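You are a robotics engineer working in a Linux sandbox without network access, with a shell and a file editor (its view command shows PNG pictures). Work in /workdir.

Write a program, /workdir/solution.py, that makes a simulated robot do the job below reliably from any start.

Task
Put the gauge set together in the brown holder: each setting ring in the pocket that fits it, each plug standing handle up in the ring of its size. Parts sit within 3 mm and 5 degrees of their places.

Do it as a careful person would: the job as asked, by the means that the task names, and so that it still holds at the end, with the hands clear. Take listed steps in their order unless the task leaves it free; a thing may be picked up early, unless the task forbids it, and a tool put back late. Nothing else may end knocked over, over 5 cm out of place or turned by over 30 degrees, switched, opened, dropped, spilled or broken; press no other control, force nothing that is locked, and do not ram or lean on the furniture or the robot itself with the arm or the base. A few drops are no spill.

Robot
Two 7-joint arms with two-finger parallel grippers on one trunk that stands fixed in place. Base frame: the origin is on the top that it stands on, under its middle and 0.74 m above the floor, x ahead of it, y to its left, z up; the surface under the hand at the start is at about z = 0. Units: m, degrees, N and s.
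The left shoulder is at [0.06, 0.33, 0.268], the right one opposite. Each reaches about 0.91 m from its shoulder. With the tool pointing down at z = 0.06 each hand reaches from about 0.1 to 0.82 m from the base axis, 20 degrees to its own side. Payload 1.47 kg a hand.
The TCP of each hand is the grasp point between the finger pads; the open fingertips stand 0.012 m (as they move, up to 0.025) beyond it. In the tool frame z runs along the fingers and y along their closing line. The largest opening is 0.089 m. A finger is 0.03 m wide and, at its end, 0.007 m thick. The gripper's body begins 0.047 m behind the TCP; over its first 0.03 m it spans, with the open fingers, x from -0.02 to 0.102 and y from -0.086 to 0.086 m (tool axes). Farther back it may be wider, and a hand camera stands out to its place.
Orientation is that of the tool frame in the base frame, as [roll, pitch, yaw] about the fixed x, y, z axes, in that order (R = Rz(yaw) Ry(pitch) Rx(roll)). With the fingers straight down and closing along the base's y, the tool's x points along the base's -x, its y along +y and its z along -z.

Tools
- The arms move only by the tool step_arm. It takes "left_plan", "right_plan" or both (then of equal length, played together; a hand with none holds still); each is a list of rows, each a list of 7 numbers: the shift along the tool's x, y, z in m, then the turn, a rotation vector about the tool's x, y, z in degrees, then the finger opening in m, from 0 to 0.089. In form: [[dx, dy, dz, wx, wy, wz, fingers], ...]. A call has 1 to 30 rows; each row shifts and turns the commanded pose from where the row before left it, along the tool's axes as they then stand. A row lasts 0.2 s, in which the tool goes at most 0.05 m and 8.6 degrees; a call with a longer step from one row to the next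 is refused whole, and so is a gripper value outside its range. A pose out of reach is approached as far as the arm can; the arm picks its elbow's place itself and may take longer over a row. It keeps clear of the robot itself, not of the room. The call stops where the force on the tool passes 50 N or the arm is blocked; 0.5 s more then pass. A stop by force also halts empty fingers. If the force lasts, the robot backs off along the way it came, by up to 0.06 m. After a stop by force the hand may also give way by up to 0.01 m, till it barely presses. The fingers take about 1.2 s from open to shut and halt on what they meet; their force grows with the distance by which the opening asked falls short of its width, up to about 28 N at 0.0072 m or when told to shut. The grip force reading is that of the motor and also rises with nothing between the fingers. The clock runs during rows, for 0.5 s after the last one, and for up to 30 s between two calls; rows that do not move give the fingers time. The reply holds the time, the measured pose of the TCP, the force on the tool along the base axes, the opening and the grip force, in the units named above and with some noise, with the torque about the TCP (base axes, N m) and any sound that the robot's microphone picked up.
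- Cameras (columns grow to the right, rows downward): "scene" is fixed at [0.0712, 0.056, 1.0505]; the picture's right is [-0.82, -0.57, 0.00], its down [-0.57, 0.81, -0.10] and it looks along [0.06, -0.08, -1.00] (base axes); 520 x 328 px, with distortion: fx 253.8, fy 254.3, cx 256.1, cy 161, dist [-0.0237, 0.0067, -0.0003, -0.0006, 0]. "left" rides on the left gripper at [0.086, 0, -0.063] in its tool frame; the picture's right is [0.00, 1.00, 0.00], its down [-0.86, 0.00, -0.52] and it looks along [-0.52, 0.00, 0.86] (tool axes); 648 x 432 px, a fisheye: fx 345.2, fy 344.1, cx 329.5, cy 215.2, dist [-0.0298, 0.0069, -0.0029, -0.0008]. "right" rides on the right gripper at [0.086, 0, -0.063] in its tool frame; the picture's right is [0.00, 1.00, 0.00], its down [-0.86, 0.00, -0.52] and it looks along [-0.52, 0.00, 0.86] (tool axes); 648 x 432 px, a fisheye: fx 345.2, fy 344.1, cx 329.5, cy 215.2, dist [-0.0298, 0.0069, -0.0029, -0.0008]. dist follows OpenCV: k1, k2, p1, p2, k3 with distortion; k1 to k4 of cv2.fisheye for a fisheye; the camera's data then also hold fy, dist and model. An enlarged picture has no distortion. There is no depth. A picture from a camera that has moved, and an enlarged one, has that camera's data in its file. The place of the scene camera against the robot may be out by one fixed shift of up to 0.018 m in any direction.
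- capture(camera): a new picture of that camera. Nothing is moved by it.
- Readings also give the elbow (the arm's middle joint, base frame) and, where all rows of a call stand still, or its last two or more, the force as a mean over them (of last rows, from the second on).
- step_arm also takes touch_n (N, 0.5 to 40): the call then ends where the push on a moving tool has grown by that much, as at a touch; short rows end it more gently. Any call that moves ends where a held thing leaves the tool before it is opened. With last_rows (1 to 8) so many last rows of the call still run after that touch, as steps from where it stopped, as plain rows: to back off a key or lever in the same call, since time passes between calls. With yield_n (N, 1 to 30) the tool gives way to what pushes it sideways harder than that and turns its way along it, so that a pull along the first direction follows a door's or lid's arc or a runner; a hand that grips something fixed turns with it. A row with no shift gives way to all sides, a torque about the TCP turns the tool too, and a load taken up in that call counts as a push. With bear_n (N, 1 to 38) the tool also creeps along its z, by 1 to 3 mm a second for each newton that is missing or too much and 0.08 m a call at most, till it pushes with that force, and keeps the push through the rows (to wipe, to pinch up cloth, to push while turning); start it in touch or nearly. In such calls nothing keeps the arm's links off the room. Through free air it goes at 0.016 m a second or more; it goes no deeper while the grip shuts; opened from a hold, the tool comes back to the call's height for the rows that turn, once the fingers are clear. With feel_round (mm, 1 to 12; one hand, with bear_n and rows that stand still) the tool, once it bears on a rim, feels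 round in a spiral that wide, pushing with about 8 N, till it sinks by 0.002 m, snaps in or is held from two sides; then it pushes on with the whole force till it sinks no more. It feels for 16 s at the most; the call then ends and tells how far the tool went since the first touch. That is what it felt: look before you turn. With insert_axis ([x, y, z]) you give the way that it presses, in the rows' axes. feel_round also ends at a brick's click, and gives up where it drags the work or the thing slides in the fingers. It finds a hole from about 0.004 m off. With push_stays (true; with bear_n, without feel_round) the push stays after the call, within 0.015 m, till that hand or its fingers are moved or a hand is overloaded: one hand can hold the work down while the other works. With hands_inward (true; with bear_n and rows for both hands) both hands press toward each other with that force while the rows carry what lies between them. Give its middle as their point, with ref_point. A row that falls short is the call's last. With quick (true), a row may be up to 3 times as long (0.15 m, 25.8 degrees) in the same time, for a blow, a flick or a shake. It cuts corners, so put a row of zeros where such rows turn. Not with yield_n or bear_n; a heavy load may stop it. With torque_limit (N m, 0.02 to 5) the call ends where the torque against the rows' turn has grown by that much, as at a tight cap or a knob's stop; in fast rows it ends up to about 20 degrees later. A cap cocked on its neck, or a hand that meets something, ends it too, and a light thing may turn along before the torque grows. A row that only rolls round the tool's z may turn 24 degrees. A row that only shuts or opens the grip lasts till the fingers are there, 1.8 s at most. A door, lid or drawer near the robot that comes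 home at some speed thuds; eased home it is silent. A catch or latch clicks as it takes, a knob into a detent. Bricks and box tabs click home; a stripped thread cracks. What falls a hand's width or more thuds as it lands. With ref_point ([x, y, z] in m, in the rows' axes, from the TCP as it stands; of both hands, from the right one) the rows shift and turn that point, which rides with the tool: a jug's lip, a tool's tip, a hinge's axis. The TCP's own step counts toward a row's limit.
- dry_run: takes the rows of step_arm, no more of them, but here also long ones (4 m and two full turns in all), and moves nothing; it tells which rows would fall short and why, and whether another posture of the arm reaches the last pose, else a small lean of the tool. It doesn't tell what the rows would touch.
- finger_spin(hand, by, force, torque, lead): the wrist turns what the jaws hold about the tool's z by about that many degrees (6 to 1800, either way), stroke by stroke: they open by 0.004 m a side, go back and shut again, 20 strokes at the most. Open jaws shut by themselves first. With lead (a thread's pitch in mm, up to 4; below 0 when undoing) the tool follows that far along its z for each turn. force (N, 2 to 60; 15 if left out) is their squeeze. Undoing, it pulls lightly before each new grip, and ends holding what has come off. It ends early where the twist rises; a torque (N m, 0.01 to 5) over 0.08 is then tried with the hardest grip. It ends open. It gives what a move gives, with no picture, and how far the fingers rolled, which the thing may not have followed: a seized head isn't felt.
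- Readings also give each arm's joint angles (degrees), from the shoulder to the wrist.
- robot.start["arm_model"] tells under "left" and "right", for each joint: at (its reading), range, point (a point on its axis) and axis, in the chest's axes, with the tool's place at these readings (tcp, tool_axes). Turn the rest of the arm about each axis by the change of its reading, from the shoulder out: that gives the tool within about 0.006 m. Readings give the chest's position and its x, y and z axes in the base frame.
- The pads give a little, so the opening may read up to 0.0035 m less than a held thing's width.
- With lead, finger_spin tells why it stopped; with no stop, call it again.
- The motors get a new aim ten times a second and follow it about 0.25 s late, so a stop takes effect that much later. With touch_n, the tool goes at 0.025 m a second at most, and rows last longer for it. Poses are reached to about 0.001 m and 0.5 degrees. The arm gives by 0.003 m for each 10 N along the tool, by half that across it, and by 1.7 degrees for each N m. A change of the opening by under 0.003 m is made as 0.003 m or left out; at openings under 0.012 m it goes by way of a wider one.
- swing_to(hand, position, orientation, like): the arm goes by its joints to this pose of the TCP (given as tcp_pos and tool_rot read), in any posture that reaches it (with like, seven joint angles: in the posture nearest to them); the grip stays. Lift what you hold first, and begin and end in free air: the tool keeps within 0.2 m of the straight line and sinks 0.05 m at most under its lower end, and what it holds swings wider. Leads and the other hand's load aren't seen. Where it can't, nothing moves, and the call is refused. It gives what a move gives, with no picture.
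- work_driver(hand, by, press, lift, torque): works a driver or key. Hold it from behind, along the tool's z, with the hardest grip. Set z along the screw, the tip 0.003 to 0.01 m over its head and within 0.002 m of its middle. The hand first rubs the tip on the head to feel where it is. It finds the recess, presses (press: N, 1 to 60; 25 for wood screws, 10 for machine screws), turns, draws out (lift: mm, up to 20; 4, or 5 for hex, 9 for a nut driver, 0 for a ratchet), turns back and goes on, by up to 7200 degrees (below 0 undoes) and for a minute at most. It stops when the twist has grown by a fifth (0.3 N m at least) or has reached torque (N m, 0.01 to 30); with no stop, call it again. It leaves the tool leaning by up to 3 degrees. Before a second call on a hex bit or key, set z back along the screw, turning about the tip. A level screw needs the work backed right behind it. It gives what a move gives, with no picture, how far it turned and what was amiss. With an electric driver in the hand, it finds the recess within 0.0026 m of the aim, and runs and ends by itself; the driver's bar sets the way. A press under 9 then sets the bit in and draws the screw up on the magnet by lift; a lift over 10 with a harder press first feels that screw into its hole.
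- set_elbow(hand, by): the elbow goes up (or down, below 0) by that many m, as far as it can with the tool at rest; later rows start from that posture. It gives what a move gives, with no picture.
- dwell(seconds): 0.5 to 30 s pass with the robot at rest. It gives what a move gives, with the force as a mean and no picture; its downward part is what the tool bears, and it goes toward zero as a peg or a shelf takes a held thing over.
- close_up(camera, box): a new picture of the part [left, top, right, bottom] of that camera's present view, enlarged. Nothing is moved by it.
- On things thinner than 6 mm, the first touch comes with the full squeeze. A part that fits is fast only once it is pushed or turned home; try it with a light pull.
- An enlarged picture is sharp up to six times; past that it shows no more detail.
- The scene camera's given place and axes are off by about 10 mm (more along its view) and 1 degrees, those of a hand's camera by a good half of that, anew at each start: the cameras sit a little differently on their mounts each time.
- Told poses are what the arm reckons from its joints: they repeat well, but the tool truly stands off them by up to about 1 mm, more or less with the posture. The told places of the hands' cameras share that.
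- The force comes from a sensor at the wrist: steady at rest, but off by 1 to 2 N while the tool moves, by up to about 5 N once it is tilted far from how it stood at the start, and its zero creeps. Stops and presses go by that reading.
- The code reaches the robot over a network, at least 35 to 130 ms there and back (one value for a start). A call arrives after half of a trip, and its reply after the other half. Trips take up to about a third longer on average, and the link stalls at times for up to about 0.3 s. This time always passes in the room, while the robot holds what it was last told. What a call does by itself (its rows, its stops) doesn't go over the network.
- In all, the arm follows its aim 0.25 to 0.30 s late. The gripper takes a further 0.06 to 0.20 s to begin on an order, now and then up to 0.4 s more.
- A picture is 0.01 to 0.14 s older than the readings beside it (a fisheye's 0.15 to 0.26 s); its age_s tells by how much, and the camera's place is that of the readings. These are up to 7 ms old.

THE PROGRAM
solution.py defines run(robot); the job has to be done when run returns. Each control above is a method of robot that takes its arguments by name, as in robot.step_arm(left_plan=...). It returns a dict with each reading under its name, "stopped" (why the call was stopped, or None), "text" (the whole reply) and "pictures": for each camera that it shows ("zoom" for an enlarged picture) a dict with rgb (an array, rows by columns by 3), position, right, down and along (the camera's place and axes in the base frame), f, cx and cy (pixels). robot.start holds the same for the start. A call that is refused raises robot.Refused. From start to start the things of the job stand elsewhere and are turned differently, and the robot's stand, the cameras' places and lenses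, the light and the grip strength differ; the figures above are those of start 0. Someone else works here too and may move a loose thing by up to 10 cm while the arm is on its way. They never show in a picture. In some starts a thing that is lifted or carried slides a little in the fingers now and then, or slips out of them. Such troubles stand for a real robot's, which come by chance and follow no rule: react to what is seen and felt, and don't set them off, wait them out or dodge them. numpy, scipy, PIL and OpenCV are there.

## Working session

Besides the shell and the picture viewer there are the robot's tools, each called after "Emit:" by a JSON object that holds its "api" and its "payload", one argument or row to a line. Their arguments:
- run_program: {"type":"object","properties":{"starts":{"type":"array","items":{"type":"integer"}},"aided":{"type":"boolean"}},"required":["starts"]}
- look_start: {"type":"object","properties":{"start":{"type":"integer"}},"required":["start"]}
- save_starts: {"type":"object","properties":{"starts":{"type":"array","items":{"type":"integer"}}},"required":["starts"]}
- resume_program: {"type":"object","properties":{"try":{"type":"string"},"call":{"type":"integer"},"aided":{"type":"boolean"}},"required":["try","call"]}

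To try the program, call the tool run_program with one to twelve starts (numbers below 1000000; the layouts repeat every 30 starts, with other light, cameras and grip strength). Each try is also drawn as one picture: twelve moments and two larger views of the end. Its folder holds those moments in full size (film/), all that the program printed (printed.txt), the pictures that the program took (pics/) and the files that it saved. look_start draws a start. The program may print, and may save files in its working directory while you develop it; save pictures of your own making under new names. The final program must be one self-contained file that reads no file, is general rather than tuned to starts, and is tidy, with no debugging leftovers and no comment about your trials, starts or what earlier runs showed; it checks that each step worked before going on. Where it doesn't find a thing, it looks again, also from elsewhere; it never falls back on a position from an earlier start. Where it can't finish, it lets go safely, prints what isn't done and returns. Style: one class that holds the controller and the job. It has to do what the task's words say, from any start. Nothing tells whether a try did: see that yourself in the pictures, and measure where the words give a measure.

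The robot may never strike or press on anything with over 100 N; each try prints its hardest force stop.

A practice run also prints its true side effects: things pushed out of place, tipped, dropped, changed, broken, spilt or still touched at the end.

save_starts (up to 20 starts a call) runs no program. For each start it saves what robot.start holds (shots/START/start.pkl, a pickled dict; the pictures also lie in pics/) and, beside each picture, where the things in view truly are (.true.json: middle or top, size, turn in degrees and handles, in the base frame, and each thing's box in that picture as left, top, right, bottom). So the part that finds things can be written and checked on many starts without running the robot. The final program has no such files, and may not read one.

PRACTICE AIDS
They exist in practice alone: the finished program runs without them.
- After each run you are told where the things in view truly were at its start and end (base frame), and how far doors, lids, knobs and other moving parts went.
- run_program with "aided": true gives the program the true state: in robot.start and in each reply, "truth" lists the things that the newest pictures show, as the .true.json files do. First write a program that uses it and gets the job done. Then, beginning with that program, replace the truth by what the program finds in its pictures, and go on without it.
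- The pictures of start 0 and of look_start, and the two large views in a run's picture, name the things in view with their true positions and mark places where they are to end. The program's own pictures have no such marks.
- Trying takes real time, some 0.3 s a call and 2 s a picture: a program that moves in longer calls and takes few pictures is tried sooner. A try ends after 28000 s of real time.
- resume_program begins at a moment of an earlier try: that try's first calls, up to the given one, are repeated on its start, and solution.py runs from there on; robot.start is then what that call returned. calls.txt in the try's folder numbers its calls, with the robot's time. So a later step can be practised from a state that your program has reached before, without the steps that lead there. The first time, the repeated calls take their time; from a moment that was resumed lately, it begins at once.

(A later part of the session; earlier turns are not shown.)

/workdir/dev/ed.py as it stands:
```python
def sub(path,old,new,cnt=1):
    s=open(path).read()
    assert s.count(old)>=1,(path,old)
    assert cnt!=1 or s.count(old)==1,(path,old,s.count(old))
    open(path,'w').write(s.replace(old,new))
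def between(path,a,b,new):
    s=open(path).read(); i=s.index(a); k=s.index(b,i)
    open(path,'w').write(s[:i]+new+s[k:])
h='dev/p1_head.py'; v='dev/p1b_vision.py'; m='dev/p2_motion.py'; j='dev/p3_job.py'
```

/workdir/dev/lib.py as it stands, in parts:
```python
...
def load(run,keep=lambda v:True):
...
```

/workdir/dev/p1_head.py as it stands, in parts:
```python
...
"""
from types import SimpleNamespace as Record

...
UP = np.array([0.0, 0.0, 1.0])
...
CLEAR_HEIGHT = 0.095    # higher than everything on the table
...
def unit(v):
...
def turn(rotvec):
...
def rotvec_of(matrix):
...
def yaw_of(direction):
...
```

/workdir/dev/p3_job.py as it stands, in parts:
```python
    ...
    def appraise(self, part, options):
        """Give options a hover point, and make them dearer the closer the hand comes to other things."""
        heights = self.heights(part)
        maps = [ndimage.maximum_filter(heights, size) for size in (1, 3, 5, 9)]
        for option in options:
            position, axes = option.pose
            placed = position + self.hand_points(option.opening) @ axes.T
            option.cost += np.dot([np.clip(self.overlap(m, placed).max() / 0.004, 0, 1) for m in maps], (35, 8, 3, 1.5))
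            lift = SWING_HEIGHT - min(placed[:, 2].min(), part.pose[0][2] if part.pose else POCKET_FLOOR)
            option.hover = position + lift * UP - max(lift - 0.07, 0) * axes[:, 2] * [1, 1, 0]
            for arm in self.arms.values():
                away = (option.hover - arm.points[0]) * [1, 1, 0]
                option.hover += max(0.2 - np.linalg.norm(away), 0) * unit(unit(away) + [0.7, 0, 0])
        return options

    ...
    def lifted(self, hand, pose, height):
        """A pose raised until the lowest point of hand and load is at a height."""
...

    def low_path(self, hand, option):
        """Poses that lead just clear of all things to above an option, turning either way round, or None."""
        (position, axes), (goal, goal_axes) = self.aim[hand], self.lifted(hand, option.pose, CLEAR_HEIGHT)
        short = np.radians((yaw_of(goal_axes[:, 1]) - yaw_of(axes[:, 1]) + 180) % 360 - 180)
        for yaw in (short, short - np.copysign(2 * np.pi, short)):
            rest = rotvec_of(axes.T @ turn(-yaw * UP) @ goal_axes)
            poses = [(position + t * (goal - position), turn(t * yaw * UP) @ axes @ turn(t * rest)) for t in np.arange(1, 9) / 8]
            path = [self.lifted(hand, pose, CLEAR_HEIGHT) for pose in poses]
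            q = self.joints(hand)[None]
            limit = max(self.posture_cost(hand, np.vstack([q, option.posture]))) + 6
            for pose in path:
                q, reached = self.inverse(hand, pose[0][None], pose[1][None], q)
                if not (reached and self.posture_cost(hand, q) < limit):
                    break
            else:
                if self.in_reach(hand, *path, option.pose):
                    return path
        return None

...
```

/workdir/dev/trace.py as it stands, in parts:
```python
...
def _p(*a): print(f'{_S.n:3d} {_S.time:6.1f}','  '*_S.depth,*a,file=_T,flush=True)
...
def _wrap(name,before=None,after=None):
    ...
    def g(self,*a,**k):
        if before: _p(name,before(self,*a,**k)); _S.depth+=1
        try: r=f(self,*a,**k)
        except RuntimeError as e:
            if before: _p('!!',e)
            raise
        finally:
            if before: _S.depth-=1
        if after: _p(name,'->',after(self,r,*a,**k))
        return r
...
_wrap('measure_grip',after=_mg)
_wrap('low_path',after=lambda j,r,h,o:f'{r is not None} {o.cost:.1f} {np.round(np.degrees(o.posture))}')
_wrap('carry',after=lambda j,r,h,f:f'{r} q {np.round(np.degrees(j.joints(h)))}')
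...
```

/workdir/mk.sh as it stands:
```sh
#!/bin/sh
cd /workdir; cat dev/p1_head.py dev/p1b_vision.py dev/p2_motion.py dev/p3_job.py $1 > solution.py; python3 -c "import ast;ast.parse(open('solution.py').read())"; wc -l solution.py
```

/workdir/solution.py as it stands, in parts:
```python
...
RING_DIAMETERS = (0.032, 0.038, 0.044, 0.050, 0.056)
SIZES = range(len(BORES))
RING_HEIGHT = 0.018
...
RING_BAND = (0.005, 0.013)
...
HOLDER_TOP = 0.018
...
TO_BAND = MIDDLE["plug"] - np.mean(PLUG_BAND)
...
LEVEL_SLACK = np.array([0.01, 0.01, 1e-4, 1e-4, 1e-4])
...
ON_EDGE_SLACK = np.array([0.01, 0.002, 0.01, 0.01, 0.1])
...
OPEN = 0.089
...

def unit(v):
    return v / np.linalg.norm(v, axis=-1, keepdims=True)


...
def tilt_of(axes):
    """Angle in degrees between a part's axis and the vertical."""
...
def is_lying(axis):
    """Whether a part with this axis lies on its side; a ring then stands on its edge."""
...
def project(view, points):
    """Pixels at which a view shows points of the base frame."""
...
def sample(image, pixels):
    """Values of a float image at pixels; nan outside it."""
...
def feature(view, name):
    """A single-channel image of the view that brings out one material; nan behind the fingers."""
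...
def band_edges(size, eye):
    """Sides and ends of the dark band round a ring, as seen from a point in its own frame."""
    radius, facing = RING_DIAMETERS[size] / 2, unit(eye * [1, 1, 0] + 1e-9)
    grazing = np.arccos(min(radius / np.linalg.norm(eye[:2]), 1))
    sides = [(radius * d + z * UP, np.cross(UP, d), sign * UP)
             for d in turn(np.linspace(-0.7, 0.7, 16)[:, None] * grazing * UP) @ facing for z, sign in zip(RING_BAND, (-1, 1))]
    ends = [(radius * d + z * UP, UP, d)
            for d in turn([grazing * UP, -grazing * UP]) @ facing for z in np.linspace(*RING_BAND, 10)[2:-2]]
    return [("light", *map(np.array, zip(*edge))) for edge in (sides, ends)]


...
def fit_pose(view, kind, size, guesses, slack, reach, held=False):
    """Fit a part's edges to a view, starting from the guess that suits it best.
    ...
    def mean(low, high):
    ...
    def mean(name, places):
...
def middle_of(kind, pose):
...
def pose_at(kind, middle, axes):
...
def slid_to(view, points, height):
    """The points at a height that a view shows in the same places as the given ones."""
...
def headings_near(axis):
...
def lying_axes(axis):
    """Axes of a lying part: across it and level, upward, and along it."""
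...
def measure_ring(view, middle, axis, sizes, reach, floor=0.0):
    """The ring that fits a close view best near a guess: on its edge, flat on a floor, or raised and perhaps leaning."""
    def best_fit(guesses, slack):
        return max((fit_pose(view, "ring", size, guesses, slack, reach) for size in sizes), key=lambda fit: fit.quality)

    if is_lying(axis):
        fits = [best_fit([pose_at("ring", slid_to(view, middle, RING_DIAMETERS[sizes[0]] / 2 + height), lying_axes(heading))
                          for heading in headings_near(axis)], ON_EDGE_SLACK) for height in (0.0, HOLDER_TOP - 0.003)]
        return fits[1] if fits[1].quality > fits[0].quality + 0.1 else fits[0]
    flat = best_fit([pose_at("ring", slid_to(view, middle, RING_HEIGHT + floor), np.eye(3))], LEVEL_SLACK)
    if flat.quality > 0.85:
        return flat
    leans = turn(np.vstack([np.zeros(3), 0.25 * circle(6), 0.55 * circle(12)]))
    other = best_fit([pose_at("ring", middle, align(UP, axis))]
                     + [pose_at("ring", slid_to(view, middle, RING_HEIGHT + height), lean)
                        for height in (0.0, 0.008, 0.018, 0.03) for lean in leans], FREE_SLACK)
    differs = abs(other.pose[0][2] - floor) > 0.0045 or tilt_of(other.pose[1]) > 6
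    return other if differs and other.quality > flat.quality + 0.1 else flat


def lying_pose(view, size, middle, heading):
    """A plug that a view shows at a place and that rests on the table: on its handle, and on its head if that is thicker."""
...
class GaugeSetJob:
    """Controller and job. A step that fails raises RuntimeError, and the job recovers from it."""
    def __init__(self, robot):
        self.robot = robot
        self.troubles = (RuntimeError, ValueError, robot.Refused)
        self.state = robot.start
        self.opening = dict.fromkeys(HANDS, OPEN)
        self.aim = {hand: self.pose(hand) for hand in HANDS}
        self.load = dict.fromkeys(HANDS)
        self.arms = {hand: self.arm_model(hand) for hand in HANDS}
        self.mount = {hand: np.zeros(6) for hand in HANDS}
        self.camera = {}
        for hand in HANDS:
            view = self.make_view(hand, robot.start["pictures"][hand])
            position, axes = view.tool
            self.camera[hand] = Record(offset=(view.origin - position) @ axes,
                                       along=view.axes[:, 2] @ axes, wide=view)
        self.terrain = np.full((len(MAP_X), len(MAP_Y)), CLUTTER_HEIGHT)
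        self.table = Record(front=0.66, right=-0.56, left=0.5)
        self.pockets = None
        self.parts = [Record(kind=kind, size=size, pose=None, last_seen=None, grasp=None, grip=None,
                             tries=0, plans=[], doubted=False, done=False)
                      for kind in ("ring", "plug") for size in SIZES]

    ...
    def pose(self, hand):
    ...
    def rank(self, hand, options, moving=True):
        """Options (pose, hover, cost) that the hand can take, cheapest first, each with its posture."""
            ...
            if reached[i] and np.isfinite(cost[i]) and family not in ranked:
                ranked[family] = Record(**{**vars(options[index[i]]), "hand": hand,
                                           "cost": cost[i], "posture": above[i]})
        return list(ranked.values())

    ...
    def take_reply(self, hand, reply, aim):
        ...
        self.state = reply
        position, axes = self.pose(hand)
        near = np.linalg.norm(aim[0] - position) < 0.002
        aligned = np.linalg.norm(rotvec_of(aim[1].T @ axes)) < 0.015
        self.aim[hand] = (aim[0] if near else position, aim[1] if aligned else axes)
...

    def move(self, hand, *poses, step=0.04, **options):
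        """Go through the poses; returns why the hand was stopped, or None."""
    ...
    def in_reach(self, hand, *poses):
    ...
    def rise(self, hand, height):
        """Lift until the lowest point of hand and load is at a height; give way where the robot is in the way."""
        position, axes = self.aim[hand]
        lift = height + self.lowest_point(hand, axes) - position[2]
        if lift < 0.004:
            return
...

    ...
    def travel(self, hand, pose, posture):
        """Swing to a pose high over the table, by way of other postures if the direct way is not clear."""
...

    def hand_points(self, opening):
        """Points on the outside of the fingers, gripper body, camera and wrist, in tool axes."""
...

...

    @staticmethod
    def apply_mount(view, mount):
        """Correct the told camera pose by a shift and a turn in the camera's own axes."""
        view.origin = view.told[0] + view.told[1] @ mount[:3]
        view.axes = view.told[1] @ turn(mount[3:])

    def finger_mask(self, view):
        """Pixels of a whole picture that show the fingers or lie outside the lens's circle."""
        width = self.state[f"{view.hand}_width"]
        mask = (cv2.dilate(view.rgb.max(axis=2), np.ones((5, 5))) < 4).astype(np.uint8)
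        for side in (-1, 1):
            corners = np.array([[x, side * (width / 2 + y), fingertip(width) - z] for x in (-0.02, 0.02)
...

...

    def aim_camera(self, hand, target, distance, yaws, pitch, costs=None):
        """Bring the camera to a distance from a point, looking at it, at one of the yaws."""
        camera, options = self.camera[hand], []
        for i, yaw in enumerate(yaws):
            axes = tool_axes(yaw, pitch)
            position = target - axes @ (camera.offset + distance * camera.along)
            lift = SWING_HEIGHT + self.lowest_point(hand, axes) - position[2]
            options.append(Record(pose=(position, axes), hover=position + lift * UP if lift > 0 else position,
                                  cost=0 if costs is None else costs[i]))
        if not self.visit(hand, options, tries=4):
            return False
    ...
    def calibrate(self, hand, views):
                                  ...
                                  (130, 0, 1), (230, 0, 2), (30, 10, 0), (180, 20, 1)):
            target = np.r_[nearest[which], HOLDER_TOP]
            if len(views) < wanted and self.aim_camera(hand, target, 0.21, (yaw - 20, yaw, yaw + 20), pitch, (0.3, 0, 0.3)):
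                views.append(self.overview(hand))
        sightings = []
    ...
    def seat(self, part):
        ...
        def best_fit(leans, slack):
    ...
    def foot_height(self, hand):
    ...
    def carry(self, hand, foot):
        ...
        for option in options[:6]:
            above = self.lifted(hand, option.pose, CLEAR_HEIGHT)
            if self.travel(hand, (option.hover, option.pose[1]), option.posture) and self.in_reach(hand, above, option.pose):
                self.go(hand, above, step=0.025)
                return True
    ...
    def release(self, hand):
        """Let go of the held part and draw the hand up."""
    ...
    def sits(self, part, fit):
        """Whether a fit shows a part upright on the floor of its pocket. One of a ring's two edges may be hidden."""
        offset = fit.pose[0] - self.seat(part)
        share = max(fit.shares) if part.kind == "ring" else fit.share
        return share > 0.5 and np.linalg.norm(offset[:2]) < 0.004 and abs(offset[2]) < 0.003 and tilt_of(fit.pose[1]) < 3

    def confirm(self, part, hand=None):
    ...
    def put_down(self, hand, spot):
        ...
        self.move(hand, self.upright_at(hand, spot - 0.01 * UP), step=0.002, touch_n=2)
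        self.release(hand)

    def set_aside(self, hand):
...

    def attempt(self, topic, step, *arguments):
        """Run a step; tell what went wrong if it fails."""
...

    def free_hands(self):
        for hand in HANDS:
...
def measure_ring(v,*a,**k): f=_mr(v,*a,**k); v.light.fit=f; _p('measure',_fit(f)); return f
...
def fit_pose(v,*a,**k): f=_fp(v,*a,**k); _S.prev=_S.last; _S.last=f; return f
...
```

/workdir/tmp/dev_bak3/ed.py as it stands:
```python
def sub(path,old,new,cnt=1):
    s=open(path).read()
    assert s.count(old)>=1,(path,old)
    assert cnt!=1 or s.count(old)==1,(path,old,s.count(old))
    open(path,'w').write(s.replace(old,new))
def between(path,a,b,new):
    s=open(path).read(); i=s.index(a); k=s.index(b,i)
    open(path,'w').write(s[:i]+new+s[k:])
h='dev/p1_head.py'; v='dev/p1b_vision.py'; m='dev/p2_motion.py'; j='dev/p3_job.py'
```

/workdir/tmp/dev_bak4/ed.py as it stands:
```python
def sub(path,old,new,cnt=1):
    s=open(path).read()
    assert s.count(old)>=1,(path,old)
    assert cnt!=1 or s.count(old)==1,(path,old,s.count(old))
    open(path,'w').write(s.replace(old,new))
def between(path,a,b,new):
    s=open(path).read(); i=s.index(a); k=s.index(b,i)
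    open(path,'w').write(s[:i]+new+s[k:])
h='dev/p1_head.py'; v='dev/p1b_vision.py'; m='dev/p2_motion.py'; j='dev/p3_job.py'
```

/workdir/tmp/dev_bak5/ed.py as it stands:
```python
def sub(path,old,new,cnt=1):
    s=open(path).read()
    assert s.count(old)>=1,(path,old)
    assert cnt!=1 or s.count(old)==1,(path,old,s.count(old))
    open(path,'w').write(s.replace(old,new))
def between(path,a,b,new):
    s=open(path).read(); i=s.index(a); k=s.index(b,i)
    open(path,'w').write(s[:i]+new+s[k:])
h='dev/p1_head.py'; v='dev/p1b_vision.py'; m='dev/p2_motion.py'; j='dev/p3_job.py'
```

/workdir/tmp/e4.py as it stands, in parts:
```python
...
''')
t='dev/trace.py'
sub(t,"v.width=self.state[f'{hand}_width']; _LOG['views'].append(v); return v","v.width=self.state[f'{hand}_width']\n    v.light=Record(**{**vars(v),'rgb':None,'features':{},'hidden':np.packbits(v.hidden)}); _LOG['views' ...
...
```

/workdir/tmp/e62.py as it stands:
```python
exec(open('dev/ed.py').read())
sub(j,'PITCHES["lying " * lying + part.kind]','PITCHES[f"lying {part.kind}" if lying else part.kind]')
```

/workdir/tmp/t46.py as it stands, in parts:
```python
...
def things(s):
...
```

```bash
cd /workdir && cat tmp/t45.py
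```

```text
import os; os.environ['OMP_NUM_THREADS']='1'; os.environ['OPENBLAS_NUM_THREADS']='1'
import sys; sys.path.insert(0,'dev')
from lib import *
ns=build(); globals().update(ns)
import time
from multiprocessing import Pool
def things(s):
    T={}
    for c in ('scene','left','right'):
        for t in json.load(open(f'shots/{s}/pics/000_{c}.true.json'))['things']: T[(t['name'],tuple(t['centre']))]=t
    return list(T.values())
def one(s):
    st=pickle.load(open(f'shots/{s}/start.pkl','rb')); j=GaugeSetJob(Record(start=st,Refused=Exception)); T=things(s)
    tub=[t['centre'] for t in T if 'tub' in t['name']]
    if tub: tub=tub[0]
    else:
        k=min([t['centre'] for t in T if 'inner link' in t['name']],key=lambda c:c[1]); tub=[k[0]+0.21,k[1]-0.375]
    j.pockets=np.array([[tub[0]-0.325,tub[1]-0.010-d] for d in (0,.055,.116,.183,.256)]); j.terrain[:]=0
    j.table.right=tub[1]-0.74; j.table.front=tub[0]+0.165
    for t in T:
        if 'ring' in t['name']: p=j.part('ring',int(np.argmin(abs(np.array(RING_DIAMETERS)-t['size'][0])))); p.pose=(np.array(t['centre'])-[0,0,.009],np.eye(3))
        if 'plug' in t['name']:
            k={(16,14):0,(17,14):1,(17,16):2,(20,20):3,(25,25):4}[tuple(round(x*1000) for x in t['size'][:2])]
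            j.part('plug',k).pose=(np.array(t['centre'])-[0,0,.035],turn(np.radians(t['yaw'])*UP))
    out=[]; t0=time.time()
    for p in j.parts:
        if p.pose is None: out.append('?'); continue
        pl=j.plan_grasp(p)
        if not pl: out.append('NONE'); continue
        b=pl; pitch=np.degrees(np.arcsin(b.pose[1][2,0]))
        out.append(f"{b.hand[0]}{b.cost:.0f}{'' if b.direct else 'S'}{'' if abs(pitch)<1 else '(%d)'%round(pitch)}{'F' if abs(b.posture[4])>1.6 else ''}")
        h=b.hand; p.grasp=b; p.grip=j.seen_from(b.pose,p.pose); p.pose=None; j.load[h]=p; j.state=dict(j.state); j.state[h+'_width']=b.width
        up=j.lifted(h,b.pose,CLEAR_HEIGHT); q,_=j.inverse(h,up[0][None],up[1][None],b.posture[None]); j.state[h+'_joint angles']=np.degrees(q[0]); j.aim[h]=up
        j.in_reach=lambda *a:True; res=[]; j.go=lambda h,*path,**k:res.append(round(sum(np.degrees(np.linalg.norm(rotvec_of(a[1].T@c[1]))) for a,c in zip((up,)+path,path)))); j.travel=lambda *a:res.append('SW') or True
        j.carry(h,j.seat(p)); out[-1]+=f':{res[0] if res else "X"}'; j.load[h]=None
        j.state[h+'_joint angles']=np.degrees(PARKED); p.pose=(j.seat(p),np.eye(3))
    return f"{s:2d} "+' '.join(f'{o:11s}' for o in out)+f' {time.time()-t0:.0f}s'
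with Pool(2) as P:
    for r in P.imap(one,range(30)): print(r,flush=True)
```

```bash
cd /workdir && cat > tmp/e63.py <<'E'
exec(open('dev/ed.py').read())
between(j,'''    def low_path(''','''            path = [self.lifted(hand, pose, CLEAR_HEIGHT) for pose in poses]''','''    def low_path(self, hand, option, bow):
        """Poses that lead just clear of all things to above an option, or None.

        The tool may turn either way round, and the way bows out from the arm's own foot.
        """
        (position, axes), (goal, goal_axes) = self.aim[hand], self.lifted(hand, option.pose, CLEAR_HEIGHT)
        outward = bow * unit(((position + goal) / 2 - self.arms[hand].points[0]) * [1, 1, 0])
        short = np.radians((yaw_of(goal_axes[:, 1]) - yaw_of(axes[:, 1]) + 180) % 360 - 180)
        for yaw in (short, short - np.copysign(2 * np.pi, short)):
            rest = rotvec_of(axes.T @ turn(-yaw * UP) @ goal_axes)
            poses = [(position + t * (goal - position) + 4 * t * (1 - t) * outward, turn(t * yaw * UP) @ axes @ turn(t * rest))
                     for t in np.arange(1, 9) / 8]
''')
sub(j,'''        for option in options:
            if option.cost < options[0].cost + 6 and (path := self.low_path(hand, option)):
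''','''        for bow, option in product((0.0, 0.08, 0.15), options):
            if option.cost < options[0].cost + 6 and (path := self.low_path(hand, option, bow)):
''')
sub(h,"from types import","from itertools import product\nfrom types import")
sub('dev/trace.py',"lambda j,r,h,o:f'{r is not None} {o.cost:.1f}","lambda j,r,h,o,b:f'{r is not None} bow {b} {o.cost:.1f}")
E
python3 tmp/e63.py && python3 tmp/t45.py
```

```text
 0 r0:15       r0:30       r0:30       r2:105      l1:0        r2:48       r1:108      r0:33       r1:70       r5F:33      12s
 1 l0:30       r1:15       l1:30       l1:60       r2:0        r2:76       r1:106      r1:91       r1:38       r1:4        12s
 2 r0:0        r0:30       r1:15       r1:15       r6(-15):75  r1:69       r1:69       r0:54       r0:5        r1:61       14s
 3 l5F:120     l1:15       l0:15       l0:15       l3:30       r2:68       r1:113      r1:53       r3:59       l3(-15):26  16s
 4 r0:15       r1:15       l0:15       l7F:0       l1:60       r2:82       r1:97       r1:82       r1:51       r5F:92      13s
 5 l0:45       l5F:45      l0:15       r5F:45      r5F:15      r2:75       r1:105      r2:45       r3(-15):74  r3(-15):14  14s
 6 l0:15       r0:30       l1:30       l1:15       r3:15       r2:77       r1:107      r0:77       r6(-15):15  r1:17       13s
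 7 l0:15       l0:15       r1:15       l1:15       r2:30       r2:89       r1:119      r1:44       r1:32       r2:16       12s
 8 l0:15       r0:15       r1:90       l1:60       r7:30       r3:102      r1:72       r4:57       r1:16       r1:14       12s
 9 r0:15       r0:30       r1:45       l1:0        l1:75       r2:60       r1:105      r0:30       r1:28       r5F:34      12s
10 r0:15       r1:0        r1:30       l2:45       l4:15       r6(-15):253 r1:118      r5(-15):88  l1:1        r5F:21      14s
11 l1:45       r1:15       l1:0        l0:30       r5F:30      r3:103      r1:118      r2:73       r3:50       r5F:30      12s
12 l1:45       l0:45       l0:15       l1:0        r4:60       r2:81       r1:111      r0:36       r1:15       r1:2        12s
13 l0:0        l0:15       l1:30       r6(-15):105 r2:60       r2:85       r1:115      r0:40       r1:53       r1:18       13s
14 l1:30       l0:60       l5F:30      r1:90       l1:60       r2:73       r1:103      r0:43       r0:52       l0:18       13s
15 l1:45       l1:45       l13(-15)F:165 l1:75       l0:30       r4:63       r2:93       l1:3        r0:16       r0:17       14s
16 l5F:15      r1:15       r0:30       l1:15       r2:30       r2:77       r1:107      r1:92       r1:34       r1:24       12s
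17 l0:15       l0:15       l1:30       l1:30       r2:60       r2:52       r1:52       r1:37       r1:65       r3:51       12s
18 l0:15       l0:15       l1:30       l1:30       r2:30       r2:63       r1:93       r1:78       r1:26       r1:2        12s
19 l1:45       r2:105      l0:15       l0:45       l1:75       r3:80       r1:110      r1:50       r0:41       l0:9        12s
20 l0:0        r0:15       r0:30       l2:SW       l1:45       r2:74       r1:104      r0:44       r0:61       r2:54       12s
21 r1:30       r1:15       r3:0        r4:60       r2:90       r2:67       r1:112      r1:37       r1:20       r1:5        12s
22 r1:30       r1:105      r1:15       r2:60       r2:30       r2:76       r1:76       r1:46       r2:31       r4:14       12s
23 l0:30       l0:30       r1:105      l0:15       r2:30       r2:71       r1:101      r0:41       r6(-15):17  r1:41       13s
24 r5F:15      r0:30       l1:0        l1:0        r2:0        r2:46       r0:76       r0:46       r1:61       r2:73       12s
25 l2:15       r1:75       r0:30       l0:30       r6(-15):30  r3:44       r1:104      r3:44       r0:40       r1:16       12s
26 r0:15       l1:90       l0:15       l5F:15      l7F:240     r2:59       r1:74       r0:44       l1:13       r4(-15):71  13s
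27 l0:15       r1:105      r1:30       l1:45       l1:30       r2:62       r1:107      r0:47       r1:22       r13(-30):2  15s
28 r1:15       l0:15       r0:30       l1:45       r2:30       r2:71       r1:101      r1:26       r1:30       r1:44       12s
29 r0:30       r1:30       r1:15       r6(-15):75  r2:30       r2:71       r1:71       r1:41       r2:50       r1:7        13s
```

```bash
cd /workdir && cat > tmp/e64.py <<'E'
exec(open('dev/ed.py').read())
sub(m,"        self.troubles = (RuntimeError, ValueError, robot.Refused)\n","")
between(j,'''    def attempt(self''','''    def free_hands''','''    @staticmethod
    def attempt(topic, step, *arguments):
        """Run a step; tell what went wrong if it fails. No failure may end the job with a part in the air."""
        try:
            step(*arguments)
        except Exception as trouble:
            print(f"Trouble with {topic}: {trouble}.")
            return False
        return True

''')
sub('dev/trace.py',"""            if before: _p('!!',e)
            raise
""","""            if before: _p('!!',e)
            raise
        except Exception as e:
            _p('EXCEPTION',traceback.format_exc()); print('EXCEPTION',repr(e)); raise
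""")
E
python3 tmp/e64.py && ./mk.sh && awk 'length>122{print FILENAME":"FNR": "length": "$0}' solution.py | cut -c1-200; python3 - <<'E'
import ast,builtins
src=open('/workdir/solution.py').read(); t=ast.parse(src)
names={n.id for n in ast.walk(t) if isinstance(n,ast.Name) and isinstance(n.ctx,ast.Load)}|{n.attr for n in ast.walk(t) if isinstance(n,ast.Attribute)}
for n in ast.walk(t):
    if isinstance(n,ast.FunctionDef) and n.name not in names and n.name!='__init__': print('unused def',n.name)
for n in t.body:
    if isinstance(n,ast.Assign):
        for x in ast.walk(n.targets[0]):
            if isinstance(x,ast.Name) and x.id not in names: print('unused const',x.id)
    if isinstance(n,(ast.Import,ast.ImportFrom)):
        for a in n.names:
            if (a.asname or a.name) not in names: print('unused import',a.name)
for f in ast.walk(t):
    if isinstance(f,ast.FunctionDef):
        st={n.id for n in ast.walk(f) if isinstance(n,ast.Name) and isinstance(n.ctx,ast.Store)}|{a.arg for a in f.args.args}
        ld={n.id for n in ast.walk(f) if isinstance(n,ast.Name) and isinstance(n.ctx,ast.Load)}
        for x in st-ld-{'_'}: print('unused local',f.name,x)
E
```

```text
1669 solution.py
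solution.py:233: 127:              for d in turn(np.linspace(-0.7, 0.7, 16)[:, None] * grazing * UP) @ facing for z, sign in zip(RING_BAND, (-1, 1))]
solution.py:379: 124:     light = [sample(feature(view, "light"), project(view, centres + radius * arc + z * axes)) for z in (0, -0.0065, 0.0065)]
solution.py:387: 132:     return Record(kind=fit.kind, score=score + fit.quality, middle=middle_of(fit.kind, fit.pose), axis=fit.pose[1][:, 2], view=view)
solution.py:409: 124:         fits = [fit_pose(view, "ring", size, [pose_at("ring", points[i], np.eye(3))], LEVEL_SLACK, 0.005) for size in SIZES]
solution.py:433: 123:     return np.minimum(contrast, 0.6) + 0.2 * contrast + 2 * band + np.clip(head - inside - 0.3, -0.4, 0) * is_lying(axis.T)
solution.py:515: 124:         fits = [best_fit([pose_at("ring", slid_to(view, middle, RING_DIAMETERS[sizes[0]] / 2 + height), lying_axes(heading))
solution.py:530: 125:     """A plug that a view shows at a place and that rests on the table: on its handle, and on its head if that is thicker."""
solution.py:543: 123:         guesses = [lying_pose(view, size, middle + TO_BAND * (heading - axis), heading) for heading in headings_near(axis)]
solution.py:796: 123:                 path = [(position + straight * UP, axes), (position + lift * UP + (lift - straight) * slope * drift, axes)]
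solution.py:1044: 124:             if len(views) < wanted and self.aim_camera(hand, target, 0.21, (yaw - 20, yaw, yaw + 20), pitch, (0.3, 0, 0.3)):
solution.py:1242: 126:         """Groups of grasps of a part, cheapest first. With those that are not for standing it up, a lying part is shifted."""
solution.py:1293: 123:         options = [Record(**{**vars(grasp), "cost": grasp.cost + cost}, opening=min(grasp.width + room, OPEN), aside=aside)
solution.py:1465: 127:             poses = [(position + t * (goal - position) + 4 * t * (1 - t) * outward, turn(t * yaw * UP) @ axes @ turn(t * rest))
solution.py:1491: 125:             if self.travel(hand, (option.hover, option.pose[1]), option.posture) and self.in_reach(hand, above, option.pose):
solution.py:1618: 136:             if self.foot_height(hand) < 0.002 or self.move(hand, (position - self.foot_height(hand) * UP, axes), step=0.005, touch_n=2):
unused local hand_points self
```

```bash
cd /workdir && cat > tmp/e65.py <<'E'
exec(open('dev/ed.py').read())
between(v,'''    sides = [(radius * d + z * UP, np.cross(UP, d), sign * UP)''','''    return [("light", *map''','''    arc, limbs = (turn(grazing * shares[:, None] * UP) @ facing for shares in (np.linspace(-0.7, 0.7, 16), np.array([-1, 1])))
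    sides = [(radius * d + z * UP, np.cross(UP, d), sign * UP) for d in arc for z, sign in zip(RING_BAND, (-1, 1))]
    ends = [(radius * d + z * UP, UP, d) for d in limbs for z in np.linspace(*RING_BAND, 10)[2:-2]]
''')
sub(v,'''    arc, limbs = (turn(grazing * shares[:, None] * UP) @ facing for shares in (np.linspace(-0.7, 0.7, 16), np.array([-1, 1])))
''','''    arc = turn(np.linspace(-0.7, 0.7, 16)[:, None] * grazing * UP) @ facing
    limbs = turn([grazing * UP, -grazing * UP]) @ facing
''')
sub(v,'''    light = [sample(feature(view, "light"), project(view, centres + radius * arc + z * axes)) for z in (0, -0.0065, 0.0065)]
    scores = np.clip(np.minimum(*light[1:]) - light[0], -0.3, 0.7).mean(axis=0)
    fits = [(scores[i], measure_ring(view, centres[i] + RING_HEIGHT / 2 * axes[i], axes[i], [size], 0.005))
''','''    band, *steel = (sample(feature(view, "light"), project(view, centres + radius * arc + offset * axes))
                    for offset in (0, -0.0065, 0.0065))
    scores = np.clip(np.minimum(*steel) - band, -0.3, 0.7).mean(axis=0)
    fits = [(scores[i], measure_ring(view, centres[i] + RING_HEIGHT / 2 * axes[i], axes[i], [size], 0.005))
''')
sub(v,'''middle=middle_of(fit.kind, fit.pose), axis=fit.pose[1][:, 2], view=view)''','''middle=middle_of(fit.kind, fit.pose),
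                  axis=fit.pose[1][:, 2], view=view)''')
sub(v,'''        fits = [fit_pose(view, "ring", size, [pose_at("ring", points[i], np.eye(3))], LEVEL_SLACK, 0.005) for size in SIZES]
''','''        guess = pose_at("ring", points[i], np.eye(3))
        fits = [fit_pose(view, "ring", size, [guess], LEVEL_SLACK, 0.005) for size in SIZES]
''')
sub(v,'''    return np.minimum(contrast, 0.6) + 0.2 * contrast + 2 * band + np.clip(head - inside - 0.3, -0.4, 0) * is_lying(axis.T)
''','''    dull_head = np.clip(inside + 0.3 - head, 0, 0.4) * is_lying(axis.T)
    return np.minimum(contrast, 0.6) + 0.2 * contrast + 2 * band - dull_head
''')
between(v,'''    if is_lying(axis):
        fits = [best_fit(''','''    flat = best_fit(''','''    if is_lying(axis):
        places = (slid_to(view, middle, RING_DIAMETERS[sizes[0]] / 2 + height) for height in (0.0, 0.015))
        low, high = (best_fit([pose_at("ring", place, lying_axes(h)) for h in headings_near(axis)], ON_EDGE_SLACK)
                     for place in places)
        return high if high.quality > low.quality + 0.1 else low
''')
sub(v,'''"""A plug that a view shows at a place and that rests on the table: on its handle, and on its head if that is thicker."""''','''"""A plug that a view shows at a place, resting on the table with its handle and, if that is thicker, its head."""''')
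sub(v,'''[lying_pose(view, size, middle + TO_BAND * (heading - axis), heading) for heading in headings_near(axis)]''','''[lying_pose(view, size, middle + TO_BAND * (h - axis), h) for h in headings_near(axis)]''')
sub(m,'''                path = [(position + straight * UP, axes), (position + lift * UP + (lift - straight) * slope * drift, axes)]
''','''                top = position + lift * UP + (lift - straight) * slope * drift
                path = [(position + straight * UP, axes), (top, axes)]
''')
sub(m,'''    def aim_camera(self, hand, target, distance, yaws, pitch, costs=None):''','''    def aim_camera(self, hand, target, distance, yaws, pitch, costs):''')
sub(m,'''        for i, yaw in enumerate(yaws):
''','''        for yaw, cost in zip(yaws, costs):
''')
sub(m,'''            options.append(Record(pose=(position, axes), hover=position + lift * UP if lift > 0 else position,
                                  cost=0 if costs is None else costs[i]))
''','''            hover = position + lift * UP if lift > 0 else position
            options.append(Record(pose=(position, axes), hover=hover, cost=cost))
''')
sub(m,'''            target = np.r_[nearest[which], HOLDER_TOP]
            if len(views) < wanted and self.aim_camera(hand, target, 0.21, (yaw - 20, yaw, yaw + 20), pitch, (0.3, 0, 0.3)):
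''','''            target, yaws = np.r_[nearest[which], HOLDER_TOP], (yaw - 20, yaw, yaw + 20)
            if len(views) < wanted and self.aim_camera(hand, target, 0.21, yaws, pitch, (0.3, 0, 0.3)):
''')
sub(j,'''"""Groups of grasps of a part, cheapest first. With those that are not for standing it up, a lying part is shifted."""''','''"""Groups of grasps of a part, cheapest first. The last ones of a lying part only shift it to a better place."""''')
sub(j,'''        options = [Record(**{**vars(grasp), "cost": grasp.cost + cost}, opening=min(grasp.width + room, OPEN), aside=aside)
                   for grasp''','''        options = [changed(grasp, cost=grasp.cost + cost, opening=min(grasp.width + room, OPEN), aside=aside)
                   for grasp''')
sub(m,'''Record(**{**vars(options[index[i]]), "hand": hand,
                                           "cost": cost[i], "posture": above[i]})''','''changed(options[index[i]], hand=hand, cost=cost[i], posture=above[i])''')
sub(h,'''def unit(v):''','''def changed(record, **fields):
    return Record(**{**vars(record), **fields})


def unit(v):''')
sub(j,'''            poses = [(position + t * (goal - position) + 4 * t * (1 - t) * outward, turn(t * yaw * UP) @ axes @ turn(t * rest))
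                     for t in np.arange(1, 9) / 8]
''','''            poses = [(position + t * (goal - position) + 4 * t * (1 - t) * outward,
                      turn(t * yaw * UP) @ axes @ turn(t * rest)) for t in np.arange(1, 9) / 8]
''')
sub(j,'''            above = self.lifted(hand, option.pose, CLEAR_HEIGHT)
            if self.travel(hand, (option.hover, option.pose[1]), option.posture) and self.in_reach(hand, above, option.pose):
''','''            hover, above = (option.hover, option.pose[1]), self.lifted(hand, option.pose, CLEAR_HEIGHT)
            if self.travel(hand, hover, option.posture) and self.in_reach(hand, above, option.pose):
''')
between(j,'''        position, axes = self.aim[hand]
        for _ in range(3):
            if self.foot_height(hand) < 0.002''','''        self.release(hand)
''','''        position, axes = self.pose(hand)
        self.move(hand, (position - (self.foot_height(hand) + 0.005) * UP, axes), step=0.005, touch_n=2)
''')
sub(m,'''    def hand_points(self, opening):''','''    @staticmethod
    def hand_points(opening):''')
E
python3 tmp/e65.py && ./mk.sh && awk 'length>120{print FNR": "length": "$0}' solution.py | cut -c1-200
```

```text
1677 solution.py
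280: 122:         pixels, ahead, aside = project(view, foot + (points + 1e-4 * np.array([0 * along, unit(along), rising])) @ axes.T)
518: 121:     """The ring that fits a close view best near a guess: on its edge, flat on a floor, or raised and perhaps leaning."""
824: 121:         A way is barred if it nears the walls or the things, and dear if it nears the robot or takes the tool far afield.
840: 122:         """Postures with room all round that may lie between two others: arm raised, wrist as it is or nearly straight."""
843: 121:         wrists = [[roll, np.clip(bend, -most, most), spin] for roll, bend, spin in ends[:, 4:] for most in (0.35, np.pi)]
1200: 121:         """Keep a part's pose; its first place is taken out of the map of other things. A raised plug is in its stand."""
1409: 122:             raise RuntimeError("a finger met something on the way down" if touched else "the arm does not get down to it")
1560: 121:         return share > 0.5 and np.linalg.norm(offset[:2]) < 0.004 and abs(offset[2]) < 0.003 and tilt_of(fit.pose[1]) < 3
```

```bash
cd /workdir && cat > tmp/e66.py <<'E'
exec(open('dev/ed.py').read())
sub(v,'''        pixels, ahead, aside = project(view, foot + (points + 1e-4 * np.array([0 * along, unit(along), rising])) @ axes.T)
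''','''        nudges = 1e-4 * np.array([0 * along, unit(along), rising])
        pixels, ahead, aside = project(view, foot + (points + nudges) @ axes.T)
''')
sub(v,"on its edge, flat on a floor, or raised and perhaps leaning.","on its edge, flat on a floor, or raised or leaning.")
sub(m,"A way is barred if it nears the walls or the things, and dear if it nears the robot or takes the tool far afield.","A way is barred if it nears the walls or the things, and dear if it nears the robot or strays far.")
sub(m,"Postures with room all round that may lie between two others: arm raised, wrist as it is or nearly straight.","Roomy postures that may lie between two others: arm raised, wrist as it is or nearly straight.")
sub(m,"        wrists = [[roll, np.clip(bend, -most, most), spin] for roll, bend, spin in ends[:, 4:] for most in (0.35, np.pi)]","        wrists = [[roll, np.clip(bend, -most, most), spin]\n                  for roll, bend, spin in ends[:, 4:] for most in (0.35, np.pi)]")
sub(j,"Keep a part's pose; its first place is taken out of the map of other things. A raised plug is in its stand.","Keep a part's pose and take its first place out of the map of other things. A raised plug is in a stand.")
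sub(j,'''"a finger met something on the way down" if touched else "the arm does not get down to it"''','''"a finger met something on the way" if touched else "the arm does not get down to it"''')
sub(j,'''        offset = fit.pose[0] - self.seat(part)
        share = max(fit.shares) if part.kind == "ring" else fit.share
        return share > 0.5 and np.linalg.norm(offset[:2]) < 0.004 and abs(offset[2]) < 0.003 and tilt_of(fit.pose[1]) < 3
''','''        dx, dy, dz = fit.pose[0] - self.seat(part)
        share = max(fit.shares) if part.kind == "ring" else fit.share
        return share > 0.5 and np.hypot(dx, dy) < 0.004 and abs(dz) < 0.003 and tilt_of(fit.pose[1]) < 3
''')
sub(j,"+ 0.005) * UP, axes), step=0.005, touch_n=2)","+ 0.005) * UP, axes), step=0.005, touch_n=4)")
E
python3 tmp/e66.py && cat > dev/letgo.py <<'E'

_sa=GaugeSetJob.set_aside; _ins=GaugeSetJob.insert
def _bad_aside(self,hand):
    if getattr(self,'bad',0)>0: self.bad-=1; raise RuntimeError('test no aside')
    return _sa(self,hand)
def _bad_carry(self,hand,foot):
    part=self.load[hand]
    if part.size==2 and not getattr(part,'lg',False):
        part.lg=True; self.bad=2; self.rise(hand,CLEAR_HEIGHT); raise RuntimeError('test let go')
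    return _c2(self,hand,foot)
_c2=GaugeSetJob.carry; GaugeSetJob.carry=_bad_carry; GaugeSetJob.set_aside=_bad_aside
E
./mk.sh "dev/trace.py dev/drop.py dev/letgo.py"; awk 'length>120 && FNR<1680{print FNR": "length": "$0}' solution.py | cut -c1-200
```

```text
1797 solution.py
```

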